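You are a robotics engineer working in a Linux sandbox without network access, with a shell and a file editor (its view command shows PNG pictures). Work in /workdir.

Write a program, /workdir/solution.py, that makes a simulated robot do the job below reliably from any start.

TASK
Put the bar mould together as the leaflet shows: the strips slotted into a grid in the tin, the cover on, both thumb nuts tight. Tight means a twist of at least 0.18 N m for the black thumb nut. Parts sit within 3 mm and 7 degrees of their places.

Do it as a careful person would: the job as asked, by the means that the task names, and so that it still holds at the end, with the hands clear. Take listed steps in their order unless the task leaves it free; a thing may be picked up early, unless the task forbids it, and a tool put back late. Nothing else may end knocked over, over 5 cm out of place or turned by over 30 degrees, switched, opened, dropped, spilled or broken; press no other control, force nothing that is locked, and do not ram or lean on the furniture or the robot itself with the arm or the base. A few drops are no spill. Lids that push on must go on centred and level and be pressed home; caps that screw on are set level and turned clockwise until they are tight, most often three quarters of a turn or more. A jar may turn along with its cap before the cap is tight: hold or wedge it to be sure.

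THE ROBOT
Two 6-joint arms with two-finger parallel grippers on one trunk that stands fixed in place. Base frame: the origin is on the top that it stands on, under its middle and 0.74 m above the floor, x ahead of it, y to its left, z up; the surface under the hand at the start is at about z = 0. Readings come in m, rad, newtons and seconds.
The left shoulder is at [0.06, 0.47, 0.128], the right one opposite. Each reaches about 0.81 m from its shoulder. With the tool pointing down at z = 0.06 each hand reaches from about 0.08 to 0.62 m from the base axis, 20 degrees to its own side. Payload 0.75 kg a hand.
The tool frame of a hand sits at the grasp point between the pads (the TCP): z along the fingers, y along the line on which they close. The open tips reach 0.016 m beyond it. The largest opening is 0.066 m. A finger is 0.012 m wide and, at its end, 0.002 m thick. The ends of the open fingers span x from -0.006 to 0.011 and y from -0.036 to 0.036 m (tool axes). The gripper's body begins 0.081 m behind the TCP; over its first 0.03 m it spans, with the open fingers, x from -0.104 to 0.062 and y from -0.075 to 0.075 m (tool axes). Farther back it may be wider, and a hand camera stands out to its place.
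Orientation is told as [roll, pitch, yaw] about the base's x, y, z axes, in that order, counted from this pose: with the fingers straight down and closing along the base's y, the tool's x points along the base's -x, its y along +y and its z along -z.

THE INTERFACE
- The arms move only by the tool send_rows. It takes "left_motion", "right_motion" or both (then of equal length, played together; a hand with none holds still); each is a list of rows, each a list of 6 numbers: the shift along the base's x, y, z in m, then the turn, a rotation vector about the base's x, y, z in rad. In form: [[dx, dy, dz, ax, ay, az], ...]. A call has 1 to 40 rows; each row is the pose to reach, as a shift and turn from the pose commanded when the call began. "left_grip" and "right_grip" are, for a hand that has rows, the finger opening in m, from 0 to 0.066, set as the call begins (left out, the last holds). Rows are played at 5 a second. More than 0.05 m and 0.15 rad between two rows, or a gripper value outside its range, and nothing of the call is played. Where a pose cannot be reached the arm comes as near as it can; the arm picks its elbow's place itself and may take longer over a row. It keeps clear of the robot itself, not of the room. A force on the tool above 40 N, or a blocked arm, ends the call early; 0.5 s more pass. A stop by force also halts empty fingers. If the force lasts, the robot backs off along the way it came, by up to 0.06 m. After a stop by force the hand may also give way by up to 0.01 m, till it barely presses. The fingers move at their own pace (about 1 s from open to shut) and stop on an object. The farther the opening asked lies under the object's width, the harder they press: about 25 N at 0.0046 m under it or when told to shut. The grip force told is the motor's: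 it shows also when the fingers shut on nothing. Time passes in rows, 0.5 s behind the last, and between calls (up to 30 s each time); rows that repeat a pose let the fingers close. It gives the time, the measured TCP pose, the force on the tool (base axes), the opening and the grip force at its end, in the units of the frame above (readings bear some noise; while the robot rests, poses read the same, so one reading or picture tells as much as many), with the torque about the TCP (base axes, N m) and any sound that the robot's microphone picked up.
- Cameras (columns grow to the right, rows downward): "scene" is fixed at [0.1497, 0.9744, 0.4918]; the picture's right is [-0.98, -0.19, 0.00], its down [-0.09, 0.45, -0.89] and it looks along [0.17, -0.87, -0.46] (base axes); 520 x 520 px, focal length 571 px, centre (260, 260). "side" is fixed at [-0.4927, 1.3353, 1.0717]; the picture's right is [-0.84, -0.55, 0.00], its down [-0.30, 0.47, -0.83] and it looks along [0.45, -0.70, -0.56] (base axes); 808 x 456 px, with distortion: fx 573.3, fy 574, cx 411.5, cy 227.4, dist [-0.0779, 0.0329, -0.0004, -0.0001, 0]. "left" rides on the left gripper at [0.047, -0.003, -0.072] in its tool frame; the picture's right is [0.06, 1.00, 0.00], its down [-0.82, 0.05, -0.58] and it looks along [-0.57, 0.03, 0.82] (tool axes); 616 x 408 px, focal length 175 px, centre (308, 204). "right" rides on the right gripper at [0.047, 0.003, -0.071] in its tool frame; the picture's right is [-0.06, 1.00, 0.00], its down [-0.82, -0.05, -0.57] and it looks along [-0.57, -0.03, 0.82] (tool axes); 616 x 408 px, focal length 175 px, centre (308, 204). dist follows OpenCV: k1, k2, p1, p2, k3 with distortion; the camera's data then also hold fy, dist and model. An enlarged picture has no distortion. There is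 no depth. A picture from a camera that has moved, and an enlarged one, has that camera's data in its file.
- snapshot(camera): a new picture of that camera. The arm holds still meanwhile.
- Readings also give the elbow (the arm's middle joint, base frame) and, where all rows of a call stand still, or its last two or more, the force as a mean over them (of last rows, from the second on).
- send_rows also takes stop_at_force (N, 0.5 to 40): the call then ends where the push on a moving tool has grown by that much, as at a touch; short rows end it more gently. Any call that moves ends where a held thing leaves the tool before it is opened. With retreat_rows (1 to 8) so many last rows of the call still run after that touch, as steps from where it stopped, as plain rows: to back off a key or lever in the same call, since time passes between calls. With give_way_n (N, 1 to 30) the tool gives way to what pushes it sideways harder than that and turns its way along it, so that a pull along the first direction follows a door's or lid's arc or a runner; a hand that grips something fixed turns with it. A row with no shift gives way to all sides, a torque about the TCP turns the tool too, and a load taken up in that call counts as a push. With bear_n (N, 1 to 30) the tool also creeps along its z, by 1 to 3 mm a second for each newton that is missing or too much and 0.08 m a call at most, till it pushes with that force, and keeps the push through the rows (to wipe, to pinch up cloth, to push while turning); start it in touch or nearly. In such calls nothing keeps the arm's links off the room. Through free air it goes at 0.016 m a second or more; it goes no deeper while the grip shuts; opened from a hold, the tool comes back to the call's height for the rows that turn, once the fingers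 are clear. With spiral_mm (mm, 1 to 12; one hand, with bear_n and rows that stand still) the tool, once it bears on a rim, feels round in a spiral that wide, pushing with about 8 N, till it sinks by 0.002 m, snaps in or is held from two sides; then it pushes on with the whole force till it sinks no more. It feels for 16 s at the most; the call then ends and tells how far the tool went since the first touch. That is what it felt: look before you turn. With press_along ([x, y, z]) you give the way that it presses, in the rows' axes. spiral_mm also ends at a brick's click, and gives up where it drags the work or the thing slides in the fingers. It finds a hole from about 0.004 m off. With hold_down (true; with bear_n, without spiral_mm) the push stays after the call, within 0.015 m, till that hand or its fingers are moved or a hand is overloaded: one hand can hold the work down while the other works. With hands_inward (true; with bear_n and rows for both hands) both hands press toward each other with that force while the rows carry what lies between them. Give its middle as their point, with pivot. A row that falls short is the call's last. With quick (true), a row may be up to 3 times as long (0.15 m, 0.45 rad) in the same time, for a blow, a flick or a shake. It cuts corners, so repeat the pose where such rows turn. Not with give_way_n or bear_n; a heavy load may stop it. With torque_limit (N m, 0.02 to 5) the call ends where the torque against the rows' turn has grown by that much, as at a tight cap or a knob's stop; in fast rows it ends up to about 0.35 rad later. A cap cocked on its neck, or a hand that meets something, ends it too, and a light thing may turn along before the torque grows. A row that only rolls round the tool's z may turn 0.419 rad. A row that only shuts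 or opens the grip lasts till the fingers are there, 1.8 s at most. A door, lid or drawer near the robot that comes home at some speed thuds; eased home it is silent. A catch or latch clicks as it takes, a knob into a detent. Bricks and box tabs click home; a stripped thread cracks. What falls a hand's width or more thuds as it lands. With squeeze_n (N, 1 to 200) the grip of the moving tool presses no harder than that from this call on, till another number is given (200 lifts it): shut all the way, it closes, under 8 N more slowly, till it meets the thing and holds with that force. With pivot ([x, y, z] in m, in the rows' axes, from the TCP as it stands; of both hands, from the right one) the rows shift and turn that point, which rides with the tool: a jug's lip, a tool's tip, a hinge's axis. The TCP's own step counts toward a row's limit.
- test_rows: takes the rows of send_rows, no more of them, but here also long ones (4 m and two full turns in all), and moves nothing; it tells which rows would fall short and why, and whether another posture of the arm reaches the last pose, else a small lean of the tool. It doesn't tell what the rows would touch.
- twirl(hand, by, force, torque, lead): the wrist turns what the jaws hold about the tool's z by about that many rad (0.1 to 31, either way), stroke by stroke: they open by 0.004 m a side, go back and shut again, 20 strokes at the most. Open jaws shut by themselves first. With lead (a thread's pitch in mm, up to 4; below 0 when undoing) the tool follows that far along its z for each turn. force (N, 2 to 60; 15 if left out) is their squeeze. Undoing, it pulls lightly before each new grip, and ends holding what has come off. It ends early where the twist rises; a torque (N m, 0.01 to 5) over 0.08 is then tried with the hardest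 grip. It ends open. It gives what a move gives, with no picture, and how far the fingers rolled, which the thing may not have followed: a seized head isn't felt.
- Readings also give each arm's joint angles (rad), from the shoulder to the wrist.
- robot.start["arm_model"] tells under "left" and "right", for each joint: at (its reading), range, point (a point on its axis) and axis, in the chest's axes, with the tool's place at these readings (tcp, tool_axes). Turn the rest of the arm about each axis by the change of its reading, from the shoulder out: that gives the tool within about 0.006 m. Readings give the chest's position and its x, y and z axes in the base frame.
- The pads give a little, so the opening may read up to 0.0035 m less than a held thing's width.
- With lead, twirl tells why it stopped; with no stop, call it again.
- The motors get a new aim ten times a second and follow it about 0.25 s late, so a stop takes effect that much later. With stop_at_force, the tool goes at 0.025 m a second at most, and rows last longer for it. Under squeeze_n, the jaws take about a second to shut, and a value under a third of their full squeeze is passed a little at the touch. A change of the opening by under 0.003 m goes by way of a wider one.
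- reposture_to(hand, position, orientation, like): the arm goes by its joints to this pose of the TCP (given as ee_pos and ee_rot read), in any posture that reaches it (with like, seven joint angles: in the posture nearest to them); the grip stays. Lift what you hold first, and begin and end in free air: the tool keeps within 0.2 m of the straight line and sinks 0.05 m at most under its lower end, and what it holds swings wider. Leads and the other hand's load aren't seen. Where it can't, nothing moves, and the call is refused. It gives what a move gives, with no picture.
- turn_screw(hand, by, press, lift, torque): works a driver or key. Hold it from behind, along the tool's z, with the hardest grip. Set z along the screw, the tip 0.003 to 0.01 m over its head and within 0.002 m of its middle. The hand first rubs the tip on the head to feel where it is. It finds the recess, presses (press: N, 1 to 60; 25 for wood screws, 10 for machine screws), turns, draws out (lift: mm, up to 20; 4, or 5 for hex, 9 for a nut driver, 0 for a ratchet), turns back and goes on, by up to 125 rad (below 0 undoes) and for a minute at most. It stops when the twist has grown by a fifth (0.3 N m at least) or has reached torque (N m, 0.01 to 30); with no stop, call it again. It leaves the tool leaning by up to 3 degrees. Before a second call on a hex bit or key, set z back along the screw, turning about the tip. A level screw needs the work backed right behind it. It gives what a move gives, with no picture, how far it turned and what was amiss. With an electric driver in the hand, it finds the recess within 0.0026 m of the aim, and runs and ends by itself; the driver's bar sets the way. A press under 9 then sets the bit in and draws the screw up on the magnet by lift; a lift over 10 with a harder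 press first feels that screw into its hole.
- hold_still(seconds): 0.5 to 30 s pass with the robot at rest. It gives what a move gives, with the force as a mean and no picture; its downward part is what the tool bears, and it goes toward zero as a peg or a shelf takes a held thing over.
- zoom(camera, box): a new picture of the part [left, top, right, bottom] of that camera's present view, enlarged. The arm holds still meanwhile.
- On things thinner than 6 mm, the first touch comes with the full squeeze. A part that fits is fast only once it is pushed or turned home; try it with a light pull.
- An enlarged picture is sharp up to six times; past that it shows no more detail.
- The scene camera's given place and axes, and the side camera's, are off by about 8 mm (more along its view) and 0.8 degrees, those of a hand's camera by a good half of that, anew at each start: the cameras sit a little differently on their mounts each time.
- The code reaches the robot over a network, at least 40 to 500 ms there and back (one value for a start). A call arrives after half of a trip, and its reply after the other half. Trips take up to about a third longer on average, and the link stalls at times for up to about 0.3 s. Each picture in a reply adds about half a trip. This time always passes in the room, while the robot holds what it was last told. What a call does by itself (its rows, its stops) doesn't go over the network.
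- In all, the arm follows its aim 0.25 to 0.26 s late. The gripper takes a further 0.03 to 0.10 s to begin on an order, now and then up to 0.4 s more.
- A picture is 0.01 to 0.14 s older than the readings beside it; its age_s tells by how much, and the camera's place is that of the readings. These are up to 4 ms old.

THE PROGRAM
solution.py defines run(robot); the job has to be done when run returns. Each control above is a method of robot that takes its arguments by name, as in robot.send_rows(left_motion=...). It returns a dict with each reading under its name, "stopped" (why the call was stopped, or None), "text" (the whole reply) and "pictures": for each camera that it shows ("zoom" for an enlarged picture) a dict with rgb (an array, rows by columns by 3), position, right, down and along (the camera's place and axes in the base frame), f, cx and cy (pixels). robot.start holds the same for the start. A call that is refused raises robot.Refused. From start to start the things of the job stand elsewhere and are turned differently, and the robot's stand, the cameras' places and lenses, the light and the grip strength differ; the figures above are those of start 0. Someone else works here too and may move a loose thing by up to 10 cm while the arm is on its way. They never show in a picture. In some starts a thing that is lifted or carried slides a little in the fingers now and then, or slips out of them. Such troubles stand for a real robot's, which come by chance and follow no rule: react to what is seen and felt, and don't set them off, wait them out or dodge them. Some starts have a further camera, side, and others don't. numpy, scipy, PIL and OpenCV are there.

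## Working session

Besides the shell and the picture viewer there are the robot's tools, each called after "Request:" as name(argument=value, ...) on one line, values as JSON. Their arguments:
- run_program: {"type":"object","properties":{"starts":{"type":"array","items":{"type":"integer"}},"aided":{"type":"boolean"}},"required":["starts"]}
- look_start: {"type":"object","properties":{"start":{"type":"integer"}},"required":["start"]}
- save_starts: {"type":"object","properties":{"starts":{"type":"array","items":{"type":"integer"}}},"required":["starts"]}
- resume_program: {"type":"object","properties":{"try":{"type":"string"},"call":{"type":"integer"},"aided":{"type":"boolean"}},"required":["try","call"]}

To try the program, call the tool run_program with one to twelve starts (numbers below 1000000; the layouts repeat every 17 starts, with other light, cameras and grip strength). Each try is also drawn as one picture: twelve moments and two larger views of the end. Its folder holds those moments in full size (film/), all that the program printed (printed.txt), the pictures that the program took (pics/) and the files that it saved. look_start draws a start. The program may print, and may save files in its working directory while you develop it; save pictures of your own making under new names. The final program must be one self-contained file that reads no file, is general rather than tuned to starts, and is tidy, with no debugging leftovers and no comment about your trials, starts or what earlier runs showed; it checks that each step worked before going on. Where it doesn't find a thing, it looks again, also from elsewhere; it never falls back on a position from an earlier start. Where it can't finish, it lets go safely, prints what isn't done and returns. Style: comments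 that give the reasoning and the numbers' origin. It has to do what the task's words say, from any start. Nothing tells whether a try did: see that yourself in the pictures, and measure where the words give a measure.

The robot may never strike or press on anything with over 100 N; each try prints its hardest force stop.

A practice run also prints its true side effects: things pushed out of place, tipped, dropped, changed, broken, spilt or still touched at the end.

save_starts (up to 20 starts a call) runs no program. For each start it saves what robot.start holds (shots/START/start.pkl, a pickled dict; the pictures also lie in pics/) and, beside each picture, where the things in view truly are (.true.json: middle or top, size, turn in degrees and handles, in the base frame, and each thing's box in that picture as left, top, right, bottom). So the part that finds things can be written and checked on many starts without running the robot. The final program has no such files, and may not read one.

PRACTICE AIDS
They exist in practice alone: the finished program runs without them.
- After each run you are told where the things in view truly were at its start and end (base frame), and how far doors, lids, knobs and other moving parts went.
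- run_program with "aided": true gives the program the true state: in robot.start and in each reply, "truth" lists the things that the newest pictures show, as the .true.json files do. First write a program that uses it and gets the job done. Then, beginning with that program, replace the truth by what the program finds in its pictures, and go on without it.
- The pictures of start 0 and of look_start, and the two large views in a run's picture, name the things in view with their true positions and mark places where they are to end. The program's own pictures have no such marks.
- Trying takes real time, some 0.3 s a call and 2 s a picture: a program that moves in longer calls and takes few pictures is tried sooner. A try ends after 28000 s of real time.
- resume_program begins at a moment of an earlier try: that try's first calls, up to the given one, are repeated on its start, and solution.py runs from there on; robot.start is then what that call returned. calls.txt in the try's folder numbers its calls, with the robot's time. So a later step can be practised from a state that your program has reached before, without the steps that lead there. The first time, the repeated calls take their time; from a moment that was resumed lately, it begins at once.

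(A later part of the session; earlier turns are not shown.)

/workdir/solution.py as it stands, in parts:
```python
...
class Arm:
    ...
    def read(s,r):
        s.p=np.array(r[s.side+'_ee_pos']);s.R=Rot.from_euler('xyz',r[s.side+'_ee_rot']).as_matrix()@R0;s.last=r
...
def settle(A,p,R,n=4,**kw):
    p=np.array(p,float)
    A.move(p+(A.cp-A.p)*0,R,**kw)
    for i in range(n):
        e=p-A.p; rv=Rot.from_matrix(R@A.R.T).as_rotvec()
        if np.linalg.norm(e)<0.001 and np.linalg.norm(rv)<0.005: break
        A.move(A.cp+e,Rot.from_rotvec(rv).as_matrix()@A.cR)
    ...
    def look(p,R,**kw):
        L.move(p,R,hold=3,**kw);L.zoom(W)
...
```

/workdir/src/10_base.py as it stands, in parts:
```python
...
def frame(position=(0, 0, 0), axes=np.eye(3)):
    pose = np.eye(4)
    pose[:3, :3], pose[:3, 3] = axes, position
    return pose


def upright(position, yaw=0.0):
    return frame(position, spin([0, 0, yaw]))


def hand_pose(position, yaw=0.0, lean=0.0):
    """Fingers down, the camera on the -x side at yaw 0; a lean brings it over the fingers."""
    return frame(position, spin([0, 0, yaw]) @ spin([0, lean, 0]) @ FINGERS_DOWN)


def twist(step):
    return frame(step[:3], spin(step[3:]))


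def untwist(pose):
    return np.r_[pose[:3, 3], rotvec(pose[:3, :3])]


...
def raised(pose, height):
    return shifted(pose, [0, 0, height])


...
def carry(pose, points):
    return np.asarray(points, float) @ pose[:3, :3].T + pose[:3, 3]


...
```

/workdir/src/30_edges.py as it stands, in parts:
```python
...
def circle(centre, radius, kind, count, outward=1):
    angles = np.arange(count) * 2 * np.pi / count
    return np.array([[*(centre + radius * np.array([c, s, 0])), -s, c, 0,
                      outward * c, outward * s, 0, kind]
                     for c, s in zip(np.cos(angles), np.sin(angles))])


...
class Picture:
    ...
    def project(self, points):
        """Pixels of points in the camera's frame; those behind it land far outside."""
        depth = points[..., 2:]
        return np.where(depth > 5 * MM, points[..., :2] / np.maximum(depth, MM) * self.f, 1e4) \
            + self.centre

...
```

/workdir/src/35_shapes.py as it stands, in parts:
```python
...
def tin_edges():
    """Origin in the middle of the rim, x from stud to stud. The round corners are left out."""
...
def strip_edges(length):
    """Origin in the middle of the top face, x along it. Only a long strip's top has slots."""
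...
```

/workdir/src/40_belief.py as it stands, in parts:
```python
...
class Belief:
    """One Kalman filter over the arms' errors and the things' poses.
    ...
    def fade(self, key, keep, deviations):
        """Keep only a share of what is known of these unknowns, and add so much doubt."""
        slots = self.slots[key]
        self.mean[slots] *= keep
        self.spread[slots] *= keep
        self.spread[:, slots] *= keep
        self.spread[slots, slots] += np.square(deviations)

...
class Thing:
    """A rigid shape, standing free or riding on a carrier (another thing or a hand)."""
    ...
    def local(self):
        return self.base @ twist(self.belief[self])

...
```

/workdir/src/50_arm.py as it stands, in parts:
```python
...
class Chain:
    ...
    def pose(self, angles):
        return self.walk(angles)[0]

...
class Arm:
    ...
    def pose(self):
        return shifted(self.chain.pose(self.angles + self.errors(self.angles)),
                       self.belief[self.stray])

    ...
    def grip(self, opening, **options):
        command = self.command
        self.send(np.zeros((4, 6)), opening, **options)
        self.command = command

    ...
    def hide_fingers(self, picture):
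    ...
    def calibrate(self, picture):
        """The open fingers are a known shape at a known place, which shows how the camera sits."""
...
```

View /workdir/tmp/a.png

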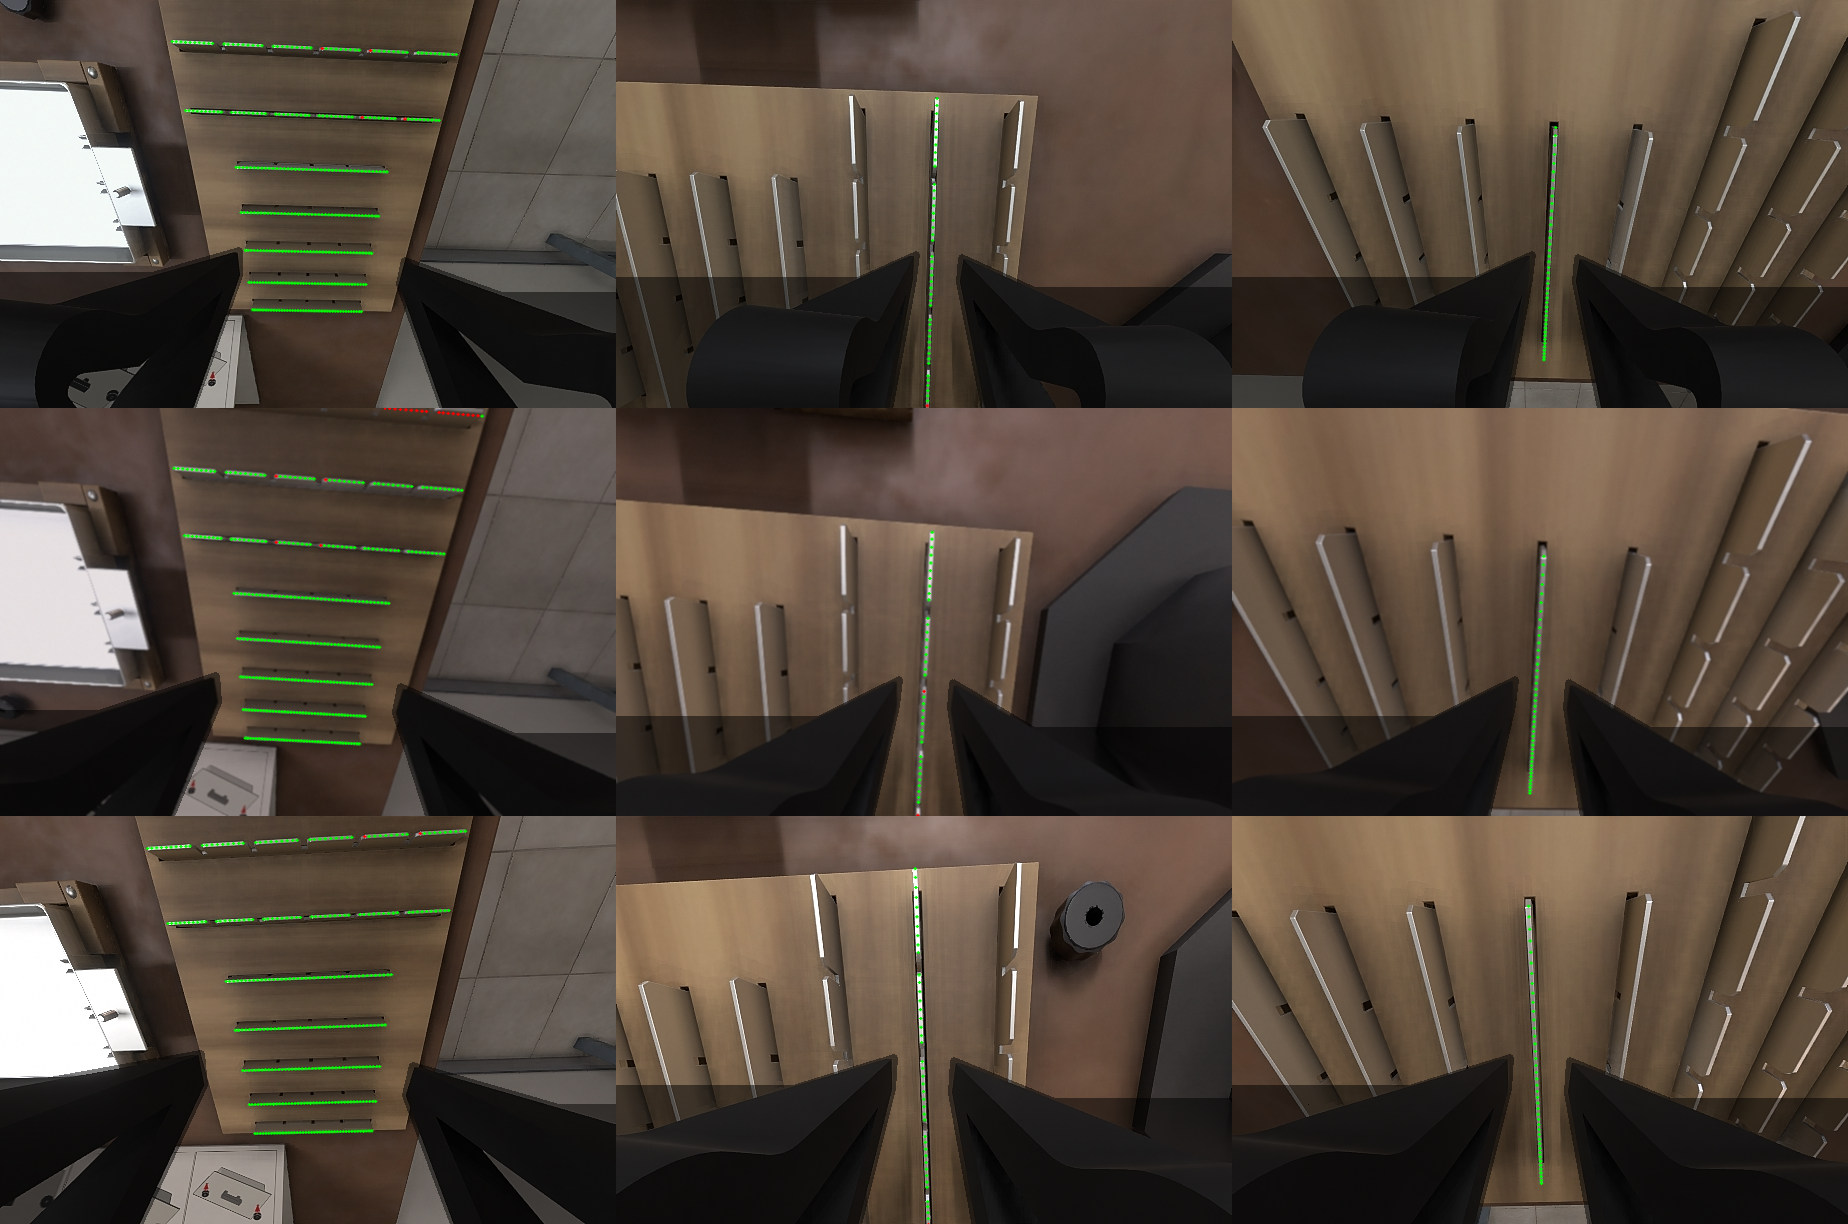

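```bash
cd /workdir
cat > build.sh <<'E'
#!/bin/bash
# ./build.sh            final program;   ./build.sh dev/x.py ...   with the logging wrapper and extras
cd /workdir
python3 - "$@" <<'P'
import sys,glob
files=sorted(glob.glob('src/*.py'))
if len(sys.argv)>1: files+=['dev/wrap.py']+[a for a in sys.argv[1:] if a!='wrap']
s='\n\n\n'.join(open(f).read().strip('\n') for f in files)+'\n'
compile(s,'solution.py','exec');open('solution.py','w').write(s);print(len(s.splitlines()),'lines')
P
E
chmod +x build.sh
cat > dev/wrap.py <<'E'
import pickle,time,traceback,os
np.set_printoptions(precision=2,suppress=True,linewidth=200)
LOG=[];OUT=open('trace.txt','w');OVER=[]
def say(*a): print('#%d'%(len(LOG)-1),*a,file=OUT,flush=True)
class Rec:
    def __init__(s,robot): s.r=robot; s.start=robot.start; s.Refused=robot.Refused; s.truth={}; s.keep('start',{},robot.start)
    def keep(s,name,kw,r):
        d={k:v for k,v in r.items() if k!='pictures'}
        d['pictures']={c:{k:v for k,v in p.items() if k!='rgb'} for c,p in r.get('pictures',{}).items()}
        LOG.append((name,kw,d))
        if r.get('truth'): s.truth=r['truth']
        if r.get('stopped'): say('STOPPED',name,r['stopped'])
        odd=[l for l in r.get('text','').split('\n') if not l.startswith(('clock','left_','right_','chest','left joints','right joints','taken','1.5','stopped')) and 'times; it has' not in l and l.strip()]
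        if odd and name!='start': say('TEXT',name,' | '.join(odd)[:600])
    def __getattr__(s,name):
        def f(**kw):
            r=getattr(s.r,name)(**kw); s.keep(name,kw,r); return r
        return f
def _draw(picture,E,T,good):
    if not hasattr(picture,'marks'): picture.marks=[];picture.call=len(LOG)-1;OVER.append(picture)
    picture.marks.append((picture.project(carry(T,E[:,:3])),good))
def _flush(keep=0):
    while len(OVER)>keep:
        p=OVER.pop(0);im=np.clip(p.rgb,0,255).astype(np.uint8)
        for px,good in p.marks:
            for u,g in zip(px,good):
                if abs(u).max()<4000: cv2.circle(im,tuple(int(x) for x in u*16),12,(0,255,0) if g else (255,0,0),-1,cv2.LINE_AA,4)
        cv2.imwrite('ov%04d.jpg'%p.call,im[:,:,::-1],[1,92])
_see=Arm.see
def _see2(s,picture,thing,edges=None,*a,**k):
    f=_see(s,picture,thing,edges,*a,**k);E=thing.edges if edges is None else edges
    cr=E[:,9]==CREASE
    say('see',s.side[0],thing.name,'OK' if f.taken else 'NO','%d/%d'%(f.good.sum(),f.shown.sum()),'cr %d/%d'%(f.good[cr].sum(),f.shown[cr].sum()) if cr.any() else '','tw',f.twist*1000,'st',s.belief[thing]*1000)
    _draw(picture,E,f.pose,f.good);_flush(1);return f
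Arm.see=_see2
_go=Arm.go
def _go2(s,goal,*a,**k):
    r=_go(s,goal,*a,**k);say('go',s.side[0],goal[:3,3]*1000,'off',gap(goal,s.pose())*1000,'F',s.reply[s.side+'_force'],'w',s.opening);return r
Arm.go=_go2
_grip=Arm.grip
def _grip2(s,o,*a,**k):
    r=_grip(s,o,*a,**k);say('grip',s.side[0],o,'w',s.opening,s.reply[s.side+'_finger_force']);return r
Arm.grip=_grip2
def tr(robot,name):
    for t in robot.truth:
        if name in t['name']: say('   truth',t['name'],t['centre'],t['yaw'],t['tilt'],t['foot_top_z'])
_run=globals().get('run')
def run(robot):
    robot=Rec(robot);t0=time.time()
    try: (globals().get('experiment') or _run)(robot)
    except Exception:
        say(traceback.format_exc());print(traceback.format_exc()[-700:])
    finally:
        _flush();pickle.dump(LOG,open('log.pkl','wb'));print('calls',len(LOG),'real %.0f'%(time.time()-t0))
E
cat > dev/e4.py <<'E'
def experiment(robot):
    B=Belief();A=Arm(robot,'left',B);R=Arm(robot,'right',B)
    st=sorted([t for t in robot.start['truth'] if 'slotted' in t['name']],key=lambda t:t['centre'][0])
    x0=min(t['centre'][0] for t in st if 'long' in t['name']);y0=st[0]['centre'][1]
    C=np.array([x0+.126,y0-.265,0])
    if R.pose()[1,3]>-.3: R.go(hand_pose([.33,-.3,.25]))
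    tin=Thing(B,'tin',tin_edges());tin.put(upright(C+[0,0,RIM],np.pi/2),[.003,.003,.0005,.001,.001,.01])
    A.go(hand_pose(C+[0,0,.2]),grip=WIDE_OPEN)
    p=A.look(fingers=True);say('cal',A.calibrate(p),B[A.skew]*1000);A.hide_fingers(p);A.see(p,tin)
    for yaw,lean,off in((0,0,(-.01,0,.13)),(90,20,(0,0,.14)),(-60,15,(0,0,.16))):
        A.go(hand_pose(C+off,yaw*DEG,lean*DEG));A.see(A.look(),tin)
    strips=[]
    for i in range(8):
        s=Thing(B,'strip%d'%i,strip_edges(LONG if i<3 else SHORT));s.put(upright([x0+i*RACK_PITCH,y0,RACK_TOP],np.pi/2),[.003,.003,.0005,.02,.003,.01]);strips.append(s)
    A.go(hand_pose([C[0]-.03,y0,.2]));p=A.look()
    for s in strips: A.see(p,s)
    for i,s in enumerate(strips):
        long=i<3
        seat=upright([0,(1-i)*PITCH,SEATED],0) if long else upright([(i-5)*PITCH,0,SEATED],-np.pi/2)
        G=hand_pose([-16*MM,0,-12*MM],0,20*DEG if long else 0)@frame([-3.5*MM,0,-FINGERTIP])
        A.go(raised(s.pose()@G,.08),grip=.02)
        A.go(raised(s.pose()@G,.03));A.see(A.look(),s)
        A.settle(raised(s.pose()@G,.018),within=.8*MM)
        A.go(s.pose()@G,step=.006)
        A.see(A.look(),s)
        A.grip(0)
        L=inv(A.pose())@s.pose();say('in hand before',untwist(G@L)*1000)
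        d=untwist(G@L)*[1,0,1,0,1,0]
        s.put(A.pose()@inv(G)@twist(d),[.001,.0005,.0005,.01,.01,.01],A)
        A.see(A.look(),s)
        A.go(raised(A.pose(),.025),step=.008)
        A.go(raised(A.pose(),.045))
        B.fade(s,1,[.001,.0002,.001,.003,.02,.003])
        A.see(A.look(),s);A.look([257,0,360,68]);tr(robot,'slotted')
        def goal(h): return raised(tin.pose()@seat,h)@inv(s.local())
        A.go(goal(.07))
        p=A.look();A.see(p,tin);A.see(p,s)
        A.settle(goal(.038 if long else .036))
        p=A.look();A.see(p,tin);A.see(p,s)
        A.settle(goal(.035 if long else .033))
        A.go(goal(.022),step=.003,touching=True)
        A.go(goal(.010),step=.003,touching=True)
        A.go(goal(-.001),step=.003,touching=True)
        p=A.look();A.see(p,tin);A.see(p,s)
        A.grip(.012)
        s.put(tin.pose()@seat,[.001,.001,.002,.02,.02,.01],tin)
        A.go(raised(A.pose(),.03),step=.008)
        A.go(raised(A.pose(),.05))
        p=A.look();A.see(p,tin);A.see(p,s);tr(robot,'slotted')
E
./build.sh dev/e4.py
```

```text
778 lines
```

Request:
run_program(starts=[2,10], aided=true)

```text
start 2: the program ran to its end; ended at 197 s after 141 calls; force stops 0; side effects: bm short0 is still touched; picture: runs/006_start2/film.png
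truly, at the start (base frame, m): long slotted strip middle [0.241, 0.4, 0.019], turned -90.0 degrees; long slotted strip middle [0.277, 0.4, 0.019], turned -90.0 degrees; long slotted strip middle [0.313, 0.4, 0.019], turned -90.0 degrees; short slotted strip middle [0.349, 0.4, 0.019], turned -90.0 degrees; short slotted strip middle [0.385, 0.4, 0.019], turned -90.0 degrees; short slotted strip middle [0.421, 0.4, 0.019], turned -90.0 degrees; short slotted strip middle [0.457, 0.4, 0.019], turned -90.0 degrees; short slotted strip middle [0.493, 0.4, 0.019], turned -90.0 degrees; bar mould cover middle [0.308, -0.135, 0.016], turned -1.0 degrees; black thumb nut middle [0.251, 0.202, 0.008], turned -87.0 degrees; black thumb nut middle [0.191, 0.079, 0.008], turned 57.0 degrees; thin guide pillar middle [0.437, -0.37, 0.054], turned -90.0 degrees; dark punch middle [0.367, -0.37, 0.032], turned -90.0 degrees; thick guide pillar middle [0.437, -0.31, 0.054], turned -90.0 degrees; brass stop pin middle [0.302, -0.37, 0.019], turned -90.0 degrees; dark punch middle [0.367, -0.31, 0.032], turned -90.0 degrees
truly, at the end (base frame, m): long slotted strip middle [0.334, 0.136, 0.025], turned -90.0 degrees; long slotted strip middle [0.366, 0.136, 0.025], turned -90.0 degrees; long slotted strip middle [0.398, 0.136, 0.025], turned -90.0 degrees; short slotted strip middle [0.351, 0.4, 0.089], turned -90.0 degrees; short slotted strip middle [0.385, 0.4, 0.019], turned -90.0 degrees; short slotted strip middle [0.421, 0.4, 0.019], turned -90.0 degrees; short slotted strip middle [0.457, 0.4, 0.019], turned -90.0 degrees; short slotted strip middle [0.493, 0.4, 0.019], turned -90.0 degrees; bar mould cover middle [0.308, -0.135, 0.016], turned -1.0 degrees; black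 thumb nut middle [0.251, 0.202, 0.008], turned -87.0 degrees; black thumb nut middle [0.191, 0.079, 0.008], turned 57.0 degrees; thin guide pillar middle [0.437, -0.37, 0.054], turned -90.0 degrees; dark punch middle [0.367, -0.37, 0.032], turned -90.0 degrees; thick guide pillar middle [0.437, -0.31, 0.054], turned -90.0 degrees; brass stop pin middle [0.302, -0.37, 0.019], turned -90.0 degrees; dark punch middle [0.367, -0.31, 0.032], turned -90.0 degrees
F',s.reply[s.side+'_force'],'w',s.opening);return r
  File "solution.py", line 607, in go
    stopped = self.send([gap(self.command, pose) for pose in commands + commands[-1:]],
                        grip, **options)
  File "solution.py", line 582, in send
    self.take(self.robot.send_rows(**options))
              ~~~~~~~~~~~~~~~~~~~~^^^^^^^^^^^
  File "solution.py", line 690, in f
    r=getattr(s.r,name)(**kw); s.keep(name,kw,r); return r
    return self._answer()
           ~~~~~~~~~~~~^^
Refused: row 6 steps farther than a row can; nothing moved

calls 141 real 184

start 10: the program ran to its end; ended at 22 s after 11 calls; force stops 0; side effects: none; picture: runs/006_start10/film.png
truly, at the start (base frame, m): long slotted strip middle [0.191, 0.5, 0.019], turned -90.0 degrees; long slotted strip middle [0.227, 0.5, 0.019], turned -90.0 degrees; long slotted strip middle [0.263, 0.5, 0.019], turned -90.0 degrees; short slotted strip middle [0.299, 0.5, 0.019], turned -90.0 degrees; short slotted strip middle [0.335, 0.5, 0.019], turned -90.0 degrees; short slotted strip middle [0.371, 0.5, 0.019], turned -90.0 degrees; short slotted strip middle [0.407, 0.5, 0.019], turned -90.0 degrees; short slotted strip middle [0.443, 0.5, 0.019], turned -90.0 degrees; bar mould cover middle [0.279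, -0.049, 0.016], turned -164.0 degrees; black thumb nut middle [0.191, 0.214, 0.008], turned -52.0 degrees; black thumb nut middle [0.435, 0.169, 0.008], turned -164.0 degrees; silver stripper bar middle [0.402, -0.495, 0.016], turned -90.0 degrees; blue punch plate middle [0.462, -0.495, 0.017], turned -90.0 degrees; leaflet middle [0.596, -0.495, 0.133], turned -90.0 degrees; thin guide pillar middle [0.387, -0.27, 0.054], turned -90.0 degrees; dark punch middle [0.317, -0.27, 0.032], turned -90.0 degrees
truly, at the end (base frame, m): long slotted strip middle [0.191, 0.5, 0.019], turned -90.0 degrees; long slotted strip middle [0.227, 0.5, 0.019], turned -90.0 degrees; long slotted strip middle [0.263, 0.5, 0.019], turned -90.0 degrees; short slotted strip middle [0.299, 0.5, 0.019], turned -90.0 degrees; short slotted strip middle [0.335, 0.5, 0.019], turned -90.0 degrees; short slotted strip middle [0.371, 0.5, 0.019], turned -90.0 degrees; short slotted strip middle [0.407, 0.5, 0.019], turned -90.0 degrees; short slotted strip middle [0.443, 0.5, 0.019], turned -90.0 degrees; bar mould cover middle [0.279, -0.049, 0.016], turned -164.0 degrees; black thumb nut middle [0.191, 0.214, 0.008], turned -52.0 degrees; black thumb nut middle [0.435, 0.169, 0.008], turned -164.0 degrees; silver stripper bar middle [0.402, -0.495, 0.016], turned -90.0 degrees; blue punch plate middle [0.462, -0.495, 0.017], turned -90.0 degrees; leaflet middle [0.596, -0.495, 0.133], turned -90.0 degrees; thin guide pillar middle [0.387, -0.27, 0.054], turned -90.0 degrees; dark punch middle [0.317, -0.27, 0.032], turned -90.0 degrees
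F',s.reply[s.side+'_force'],'w',s.opening);return r
  File "solution.py", line 607, in go
    stopped = self.send([gap(self.command, pose) for pose in commands + commands[-1:]],
                        grip, **options)
  File "solution.py", line 582, in send
    self.take(self.robot.send_rows(**options))
              ~~~~~~~~~~~~~~~~~~~~^^^^^^^^^^^
  File "solution.py", line 690, in f
    r=getattr(s.r,name)(**kw); s.keep(name,kw,r); return r
    return self._answer()
           ~~~~~~~~~~~~^^
Refused: row 6 steps farther than a row can; nothing moved

calls 11 real 20
```

```bash
cd /workdir; grep -v 'truth.*short' runs/006_start2/trace.txt | cut -c1-190 | sed 's/  */ /g' | head -125; ls runs/006_start2 | tr '\n' ' '
```

```text
#1 go l [367. 135. 200.] off [ -0.8 2. -10.6 23. 7. -0.08] F [-7.4, 8.4, -2.7] w 0.0661
#2 cal True [-6.85 0.27 -7.67 -1.08 6.52 -6.39]
#2 see l tin OK 211/211 tw [-0.21 1.62 2.13 15.05 2.7 37.49] st [-0.58 -0.19 0.01 0.02 -0.02 1.76]
#3 go l [357. 135. 130.] off [-1.84 3.75 -7.28 14.37 4.28 -1.04] F [5.1, -5.4, 2.3] w 0.0661
#4 see l tin OK 179/180 tw [ 0.38 0.36 0.09 -0.32 1.47 -0.11] st [-1.08 -0.72 0.06 0.11 -0.07 1.49]
#5 go l [367. 135. 140.] off [-1.94 -3.21 5.77 76.84 -0.45 15.97] F [9.5, -8.3, 0.8] w 0.0661
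#6 see l tin OK 202/204 tw [ 1.48 0.07 -0.39 3.15 -3.2 -0.8 ] st [-1.02 -0.7 0.1 0.2 -0.09 1.43]
#7 go l [367. 135. 160.] off [ 3.36 -0.68 1.77 51.69 87.21 0.73] F [-9.6, 10.9, -3.7] w 0.0661
#8 see l tin OK 182/184 tw [ 0.73 1.29 -0.58 -2.42 -5.41 -0.8 ] st [ 0.25 -0.22 0.11 0.21 -0.09 -1.55]
#9 go l [337. 400. 200.] off [ -0.77 -1.39 8.17 20.5 -16.07 1.02] F [7.6, -2.8, 2.3] w 0.0661
#10 see l strip0 OK 55/56 cr 11/12 tw [ 0.94 -0.8 -1.24 1.35 -1.79 -2.03] st [ 0.47 -1. -0.15 -0. -0.18 -1.04]
#10 see l strip1 OK 55/56 cr 11/12 tw [ 0.54 -0.86 0.09 0.56 -4.1 -1.26] st [ 0.31 -0.58 0.04 -0.01 -0.98 -0.64]
#10 see l strip2 OK 54/56 cr 10/12 tw [ 0.4 -0.28 0.56 -1.31 -2.01 -0.25] st [ 0.29 -0.17 0.18 -0. -0.53 -0.22]
#10 see l strip3 OK 42/42 cr 2/2 tw [-0.25 0.23 0.57 -1.87 0.15 0.12] st [-0.22 0.16 0.14 0. -0.05 0.15]
#10 see l strip4 OK 42/42 cr 2/2 tw [ 0.07 0.06 -0.66 2.31 -0.22 -0.63] st [ 0.07 0.14 -0.13 0. 0.04 -0.55]
#10 see l strip5 OK 42/42 cr 2/2 tw [-0.56 0.33 -0.15 0.53 -0.08 -1. ] st [-0.47 0.32 -0.03 -0. -0.02 -0.73]
#10 see l strip6 OK 42/42 cr 2/2 tw [-0.28 1.1 0.69 -2.22 0.27 0.07] st [-0.24 0.78 0.1 0. -0.03 0.19]
#10 see l strip7 OK 42/42 cr 2/2 tw [-0.33 1.28 0.32 -0.97 -0.02 -1.28] st [-0.27 1.03 0.04 -0. -0.09 -0.92]
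#11 go l [241.92 393.07 116.05] off [-4.78 -0.03 4.75 34.79 10.17 -0.15] F [6.0, -0.8, 2.0] w 0.0207
#12 go l [241.92 393.07 66.05] off [-3.58 0.12 -1.57 4.46 8.83 1.3 ] F [-0.6, 0.9, 4.4] w 0.0207
#13 see l strip0 OK 45/45 cr 9/9 tw [ 0.84 -0.07 -0.76 2.17 -5.92 0.6 ] st [ 0.64 -1.02 -0.42 -0.08 -1.8 -0.97]
#14 go l [242.01 393.57 53.88] off [ 1.23 0.54 0.44 1.03 4.55 -1.08] F [0.7, 0.3, 4.3] w 0.0207
#15 go l [242.01 393.57 53.88] off [ 0.62 0.54 1.53 -2.33 -13.39 5.54] F [5.4, 1.0, -0.2] w 0.0207
#16 go l [242.01 393.57 53.88] off [-0.35 -0.04 -1.65 4.92 6.43 0.19] F [-5.7, 0.9, -1.7] w 0.0207
#17 go l [242.01 393.57 53.88] off [ 0.53 -0.55 1.31 -3.51 -4.94 -4.54] F [0.9, -1.3, -6.4] w 0.0207
#18 go l [242.01 393.57 53.88] off [-0.16 0.07 -0.48 0.9 8.18 4.59] F [0.8, -0.7, 4.2] w 0.0207
#19 go l [242.01 393.57 53.88] off [ 1.04 -0.34 0.42 -0.48 -4.86 -5.58] F [4.9, 0.6, -1.1] w 0.0207
#20 go l [242.01 393.57 35.88] off [-1.4 -0.28 1.14 1.26 6.28 1.47] F [0.3, -0.8, 4.0] w 0.0207
#21 see l strip0 OK 37/38 cr 7/8 tw [ 0.15 0.3 0.01 -0.45 -1.82 -0.67] st [ 0.66 -1.07 -0.39 -0.07 -2.36 -1.1 ]
#22 grip l 0 w 0.0011 33.1
#22 in hand before [ 0.6 -1.43 -0. -2.96 3.5 -4.2 ]
#23 see l strip0 OK 26/31 cr 7/7 tw [-0.65 -0.15 -0.37 -0.06 0.8 -7.84] st [-0.63 -0.13 -0.28 -0. 0.61 -7.44]
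#24 go l [241.8 393.65 60.9 ] off [ 1.1 0.21 -0.37 4.22 -9.7 2.03] F [1.9, -1.1, -6.9] w 0.0011
#25 go l [242.89 393.85 105.53] off [ 1.38 -0.23 -1.63 -0.2 0.13 7.06] F [0.9, 1.0, -6.7] w 0.0011
#26 see l strip0 OK 24/31 cr 7/7 tw [-0.04 0.16 -0.13 0.01 0.26 8.9 ] st [-0.69 -0.05 -0.39 -0.02 -0.25 -0.45]
#27 truth long slotted strip [0.244, 0.401, 0.088] -89.0 1 [0.072, 0.103]
#27 truth long slotted strip [0.277, 0.4, 0.019] -90.0 0 [0.004, 0.034]
#27 truth long slotted strip [0.313, 0.4, 0.019] -90.0 0 [0.004, 0.034]
#28 go l [335.14 128.13 110.88] off [ 2.76 5.34 -12.93 35.12 8.97 -6.22] F [-5.9, 5.6, -1.8] w 0.0011
#29 see l tin OK 85/91 tw [ 0.49 0.18 0.33 0.81 -0.21 0.61] st [ 0.15 -0.33 0.27 0.56 -0.15 -0.74]
#29 see l strip0 OK 21/31 cr 7/7 tw [ 0.12 0.15 0.39 -0. -4.64 3.04] st [-0.64 0.01 -0.13 -0.08 -3.98 0.61]
#30 go l [335.33 128.14 78.73] off [-1.67 1.45 0.81 3.77 2.78 6.08] F [1.5, -1.2, 4.5] w 0.0011
#31 go l [335.33 128.14 78.73] off [-0.1 -0.95 -0.3 -0.87 -2.01 -5.22] F [-6.4, 6.2, -0.4] w 0.0011
#32 go l [335.33 128.14 78.73] off [ 0.51 -0.15 -0.49 2.1 -2.88 0.09] F [3.5, -4.1, -1.6] w 0.0011
#33 go l [335.33 128.14 78.73] off [-1.49 0.77 -0.69 1.84 4.64 -0.57] F [5.9, -7.2, -2.9] w 0.0011
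#34 go l [335.33 128.14 78.73] off [ 1.29 -0.74 1.51 -4.84 -4.04 4.49] F [-0.9, 0.5, -1.1] w 0.0011
#35 go l [335.33 128.14 78.73] off [-2.48 2.19 -1.67 7.91 5.8 -7.86] F [-1.2, 0.5, 0.4] w 0.0011
#36 see l tin OK 79/82 tw [0.05 0.03 0.25 0.06 0.85 0.8 ] st [ 0.1 -0.36 0.31 0.59 -0.17 -0.55]
#36 see l strip0 OK 18/31 cr 7/7 tw [ 0.06 0.03 0.17 -0.04 -1.4 1.7 ] st [-0.62 0.02 -0.04 -0.14 -5.1 1.21]
#37 go l [335.37 128.07 75.69] off [-0.01 -0.73 -0.31 -3.48 2.76 5.07] F [-0.1, 0.7, 1.9] w 0.0011
#38 go l [335.37 128.07 75.69] off [-1. 0.18 -0.7 0.51 4.8 -0.57] F [2.3, -1.6, -2.7] w 0.0011
#39 go l [335.37 128.07 75.69] off [ 2.89 -1.65 2.91 -3.01 -8.44 1.26] F [-1.0, 1.6, -2.8] w 0.0011
#40 go l [335.37 128.07 75.69] off [-0.81 -0.81 -0.07 -1.42 0.97 2.8 ] F [7.6, -8.1, -1.6] w 0.0011
#41 go l [335.37 128.07 75.69] off [-0.4 0.39 -0.46 3.74 -1.66 -3.17] F [1.0, -0.8, -4.6] w 0.0011
#42 go l [335.37 128.07 75.69] off [ 1.39 -0.62 1.53 -3.15 -3.73 -0.42] F [-1.1, 1.0, -3.5] w 0.0011
#43 go l [335.37 128.07 62.69] off [-0.76 0.43 0.2 -3.32 -0.02 0.83] F [1.2, -1.6, 4.3] w 0.0011
#44 go l [335.37 128.07 50.69] off [-0.9 0.26 -0.34 -3.29 -0.01 -1.49] F [1.5, -1.7, 3.6] w 0.0011
#45 go l [335.37 128.07 39.69] off [-1.14 0.18 2.01 -8.17 -3.96 1.6 ] F [2.2, -1.0, 9.3] w 0.0011
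#46 see l tin OK 43/43 tw [ 0.01 0.08 0.3 -0.57 0.09 0.45] st [ 0.04 -0.38 0.36 0.62 -0.2 -0.4 ]
#46 see l strip0 OK 22/32 cr 6/7 tw [-0.03 0.24 -0.19 -0.04 -1.56 1.37] st [-0.64 0.1 -0.09 -0.12 -6.17 1.76]
#47 grip l 0.012 w 0.0121 0.0
#48 go l [334.3 128.09 71.5 ] off [-0.81 0.38 -1.5 1.65 6.58 4.52] F [1.2, -1.2, -6.2] w 0.0121
#49 go l [333.49 128.47 120. ] off [ 2.36 -3.3 0.37 -2.08 -0.04 1.69] F [1.3, 0.5, -5.5] w 0.0121
#50 see l tin OK 110/112 tw [ 0.39 0.05 0.04 1.18 -0.54 0.89] st [ 0.09 -0.46 0.37 0.67 -0.18 -0.45]
#50 see l strip0 OK 53/54 cr 11/11 tw [ 0.12 0.21 0.92 0.03 -3.43 1.36] st [ 0.12 0.2 0.88 -0.01 -3.12 1.32]
#50 truth long slotted strip [0.335, 0.135, 0.025] -90.0 0 [0.01, 0.04]
#50 truth long slotted strip [0.277, 0.4, 0.019] -90.0 0 [0.004, 0.034]
#50 truth long slotted strip [0.313, 0.4, 0.019] -90.0 0 [0.004, 0.034]
#51 go l [278.22 393.66 116.25] off [ -3.08 -2.86 12.6 -34.51 -5.24 -2.99] F [7.7, -0.4, 0.0] w 0.0201
#52 go l [278.22 393.66 66.25] off [-2.16 1.07 -0.34 0.65 2.09 3.75] F [0.4, 1.1, 4.5] w 0.0201
#53 see l strip1 OK 46/46 cr 10/10 tw [-0.13 -0.12 -1.01 1.13 -1.18 0.27] st [ 0.64 -1.24 -0.34 -0.03 -1.68 -0.97]
#54 go l [278.23 393.56 53.95] off [-0.04 1.08 -0.45 -0.4 0.94 2.94] F [1.0, 0.5, 4.5] w 0.0201
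#55 go l [278.23 393.56 53.95] off [-0.31 -0.42 -1.04 6.47 1.98 1.57] F [-2.5, 0.0, -1.5] w 0.0201
#56 go l [278.23 393.56 53.95] off [ 2.86 -1.55 2.12 -2.14 -7.52 -2.84] F [0.3, 0.1, -6.3] w 0.0201
#57 go l [278.23 393.56 53.95] off [ 0.38 0.37 0.23 3.85 -5.46 -7.64] F [7.4, -1.1, -2.3] w 0.0201
#58 go l [278.23 393.56 53.95] off [-1.44 0.18 -0.7 -6.57 5.37 6.24] F [1.3, -1.1, 3.1] w 0.0201
#59 go l [278.23 393.56 53.95] off [ 1.38 0.76 -0.98 3.83 -5.53 3.32] F [-5.0, 0.6, 0.6] w 0.0201
#60 go l [278.23 393.56 35.95] off [-2.52 -0.8 -0.85 1.03 15.86 1.67] F [0.7, -0.5, 3.3] w 0.0201
#61 see l strip1 OK 36/37 cr 7/8 tw [-0.05 -0.1 0.14 -0.24 -2.4 -0.47] st [ 0.62 -1.27 -0.32 -0.04 -2.32 -1.04]
#62 grip l 0 w 0.0011 33.4
#62 in hand before [ 0.99 -1.32 1.16 -3.94 -1.56 0.64]
#63 see l strip1 OK 31/31 cr 8/8 tw [-0.6 0.05 0.1 -0.05 -1.13 -1.63] st [-0.58 0.05 0.08 -0. -0.77 -1.53]
#64 go l [277.87 392.97 59.6 ] off [ 0.45 0.56 1.2 -2.81 -13.55 -0.05] F [0.9, 0.1, -7.2] w 0.0011
#65 go l [278.32 393.53 105.8 ] off [ 0.67 1.55 -0.52 -0.1 4.9 -10.8 ] F [1.5, -0.2, -5.0] w 0.0011
#66 see l strip1 OK 27/31 cr 8/8 tw [-0.06 -0.02 -0.07 0.01 -0.85 2.75] st [-0.64 0.02 0.01 -0.01 -1.95 0.75]
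#67 truth long slotted strip [0.335, 0.135, 0.025] -90.0 0 [0.01, 0.04]
#67 truth long slotted strip [0.279, 0.403, 0.09] -90.0 0 [0.075, 0.105]
#67 truth long slotted strip [0.313, 0.4, 0.019] -90.0 0 [0.004, 0.034]
#68 go l [367.43 127.74 109.57] off [ 3.01 0.89 -14.26 40.73 11.13 4.4 ] F [-6.4, 6.1, -1.4] w 0.0011
#69 see l tin OK 93/93 tw [ 0.29 0.11 0.05 2.42 -1.99 0.32] st [ 0.14 -0.43 0.45 0.81 -0.18 -0.33]
#69 see l strip1 OK 20/30 cr 7/7 tw [ 0.14 0.1 0.2 -0. -1.96 1.36] st [-0.59 0.06 0.14 -0.02 -3.31 1.07]
#70 go l [367.48 127.67 77.5 ] off [-2.23 0.14 -1.69 2.77 -1.73 4.14] F [3.8, -2.2, 1.6] w 0.0011
#71 go l [367.48 127.67 77.5 ] off [-0.45 0.64 0.97 -7.19 2.77 -1.43] F [-6.1, 3.6, -1.1] w 0.0011
#72 go l [367.48 127.67 77.5 ] off [ 2.07 1.03 1.28 2.02 -3.51 1.99] F [-6.0, 4.8, -0.4] w 0.0011
#73 go l [367.48 127.67 77.5 ] off [-1.94 0.56 -2.5 3.82 1.22 -0.83] F [2.8, -2.8, 2.7] w 0.0011
#74 go l [367.48 127.67 77.5 ] off [ 0.85 -0.05 1.96 -7.11 3.82 -2.67] F [-6.6, 4.5, -1.2] w 0.0011
#75 go l [367.48 127.67 77.5 ] off [ 0.17 0.05 0.4 6.9 -1.46 6.29] F [2.1, -1.0, 3.0] w 0.0011
#76 see l tin OK 83/83 tw [-0.04 -0.08 0.26 1.13 -0.74 -0.34] st [ 0.13 -0.48 0.47 0.82 -0.19 -0.45]
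#76 see l strip1 OK 19/30 cr 7/7 tw [ 0.07 0.09 0.09 -0.02 -0.65 1.42] st [-0.56 0.09 0.18 -0.03 -3.6 1.43]
#77 go l [367.55 127.64 74.48] off [-1.35 -0.98 1.61 -2.97 2.56 1.07] F [1.1, -0.7, 4.6] w 0.0011
#78 go l [367.55 127.64 74.48] off [ 0.26 0.82 -1.56 5.34 -2.76 -5.94] F [-2.2, 1.7, 1.5] w 0.0011
#79 go l [367.55 127.64 74.48] off [ 0.85 0.12 0.12 -0.1 5.52 9.05] F [-1.6, 1.5, -4.0] w 0.0011
#80 go l [367.55 127.64 74.48] off [-0.36 -0.97 -1.16 -0.61 -3.84 -4.59] F [9.1, -6.7, -2.3] w 0.0011
#81 go l [367.55 127.64 74.48] off [ 1.36 0.42 1.33 0.27 0.94 -1.18] F [-0.6, 0.0, -5.4] w 0.0011
#82 go l [367.55 127.64 74.48] off [ 0.26 -0.27 0.55 2.31 -1.85 -0.22] F [8.1, -6.5, -1.7] w 0.0011
#83 go l [367.55 127.64 61.48] off [-1.4 0.17 1.19 -2.66 -0.09 -1.27] F [0.3, -1.7, 3.0] w 0.0011
#84 go l [367.55 127.64 49.48] off [-1.74 0.91 1.03 -2.66 0.86 1.04] F [0.7, -1.0, 3.9] w 0.0011
#85 go l [367.55 127.64 38.48] off [-2.28 0.94 3.37 -6.47 -2.04 -1.18] F [2.0, -1.6, 4.3] w 0.0011
#86 see l tin OK 52/52 tw [ 0.01 0.62 0.16 0.96 0.84 -1.16] st [ 0.18 -0.44 0.52 0.98 -0.1 -0.57]
#86 see l strip1 OK 23/30 cr 7/7 tw [ 0.05 0.12 0.15 0.01 -1.34 -0.44] st [-0.55 0.11 0.23 0.02 -4.77 1.23]
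#87 grip l 0.012 w 0.0121 0.0
#88 go l [365.51 129.11 69.85] off [-1.7 -0.33 -0.52 -2.36 8.6 -2.37] F [1.4, -1.5, -5.8] w 0.0121
#89 go l [363.81 128.78 119.32] off [ 1.77 -1.02 -0.23 1.82 0.42 3.33] F [1.1, -1.1, -6.2] w 0.0121
#90 see l tin OK 114/114 tw [ 0.77 0.36 0. 1.94 -0.83 1.29] st [ 0.24 -0.47 0.52 1.02 -0.04 -0.51]
#90 see l strip1 OK 53/54 cr 11/11 tw [ 0.38 0.4 0.87 -0.05 -4.28 -0.39] st [ 0.37 0.39 0.84 0. -4.04 -0.4 ]
#90 truth long slotted strip [0.334, 0.136, 0.025] -90.0 0 [0.01, 0.04]
#90 truth long slotted strip [0.366, 0.136, 0.025] -90.0 0 [0.01, 0.04]
#90 truth long slotted strip [0.313, 0.4, 0.019] -90.0 0 [0.004, 0.034]
#91 go l [314.08 393.67 116.47] off [ 1.07 -2.38 13.71 -27.77 -5.81 -0.18] F [8.0, -1.1, -0.2] w 0.0204
#92 go l [314.08 393.67 66.47] off [-4.33 0.2 -0.78 -6.68 7.87 -0.63] F [0.8, 1.3, 4.3] w 0.0204
#93 see l strip2 OK 45/46 cr 9/10 tw [-0.44 -0.42 -0.71 0.47 -1.59 0.39] st [ 0.65 -1.13 -0.09 -0.02 -1.4 -0.92]
#94 go l [314.12 393.58 54.21] off [-1.04 1.59 -0.54 3.79 -5.56 0.26] F [1.4, 0.9, 4.2] w 0.0204
#95 go l [314.12 393.58 54.21] off [-0.14 0.38 0.13 -0.53 2.76 0.24] F [-6.1, 0.4, 0.1] w 0.0204
#96 go l [314.12 393.58 36.21] off [-0.05 -2.03 0.69 1.47 2.75 1.53] F [0.5, 1.5, 4.7] w 0.0204
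#97 see l strip2 OK 38/38 cr 9/9 tw [ 0.09 -0.2 -0.43 0.38 -3.16 -1.02] st [ 0.66 -1.01 -0.17 -0.01 -2.68 -0.94]
calls.txt film film.png log.pkl ov0002.jpg ov0004.jpg ov0006.jpg ov0008.jpg ov0010.jpg ov0013.jpg ov0021.jpg ov0023.jpg ov0026.jpg ov0029.jpg ov0036.jpg ov0046.jpg ov0050.jpg ov0053.jpg ov0061.jpg ov0063.jpg ov0066.jpg ov0069.jpg ov0076.jpg ov0086.jpg ov0090.jpg ov0093.jpg ov0097.jpg ov0099.jpg ov0102.jpg ov0105.jpg ov0112.jpg ov0122.jpg ov0126.jpg ov0129.jpg ov0134.jpg ov0136.jpg ov0139.jpg pics printed.txt solution.py trace.txt 
```

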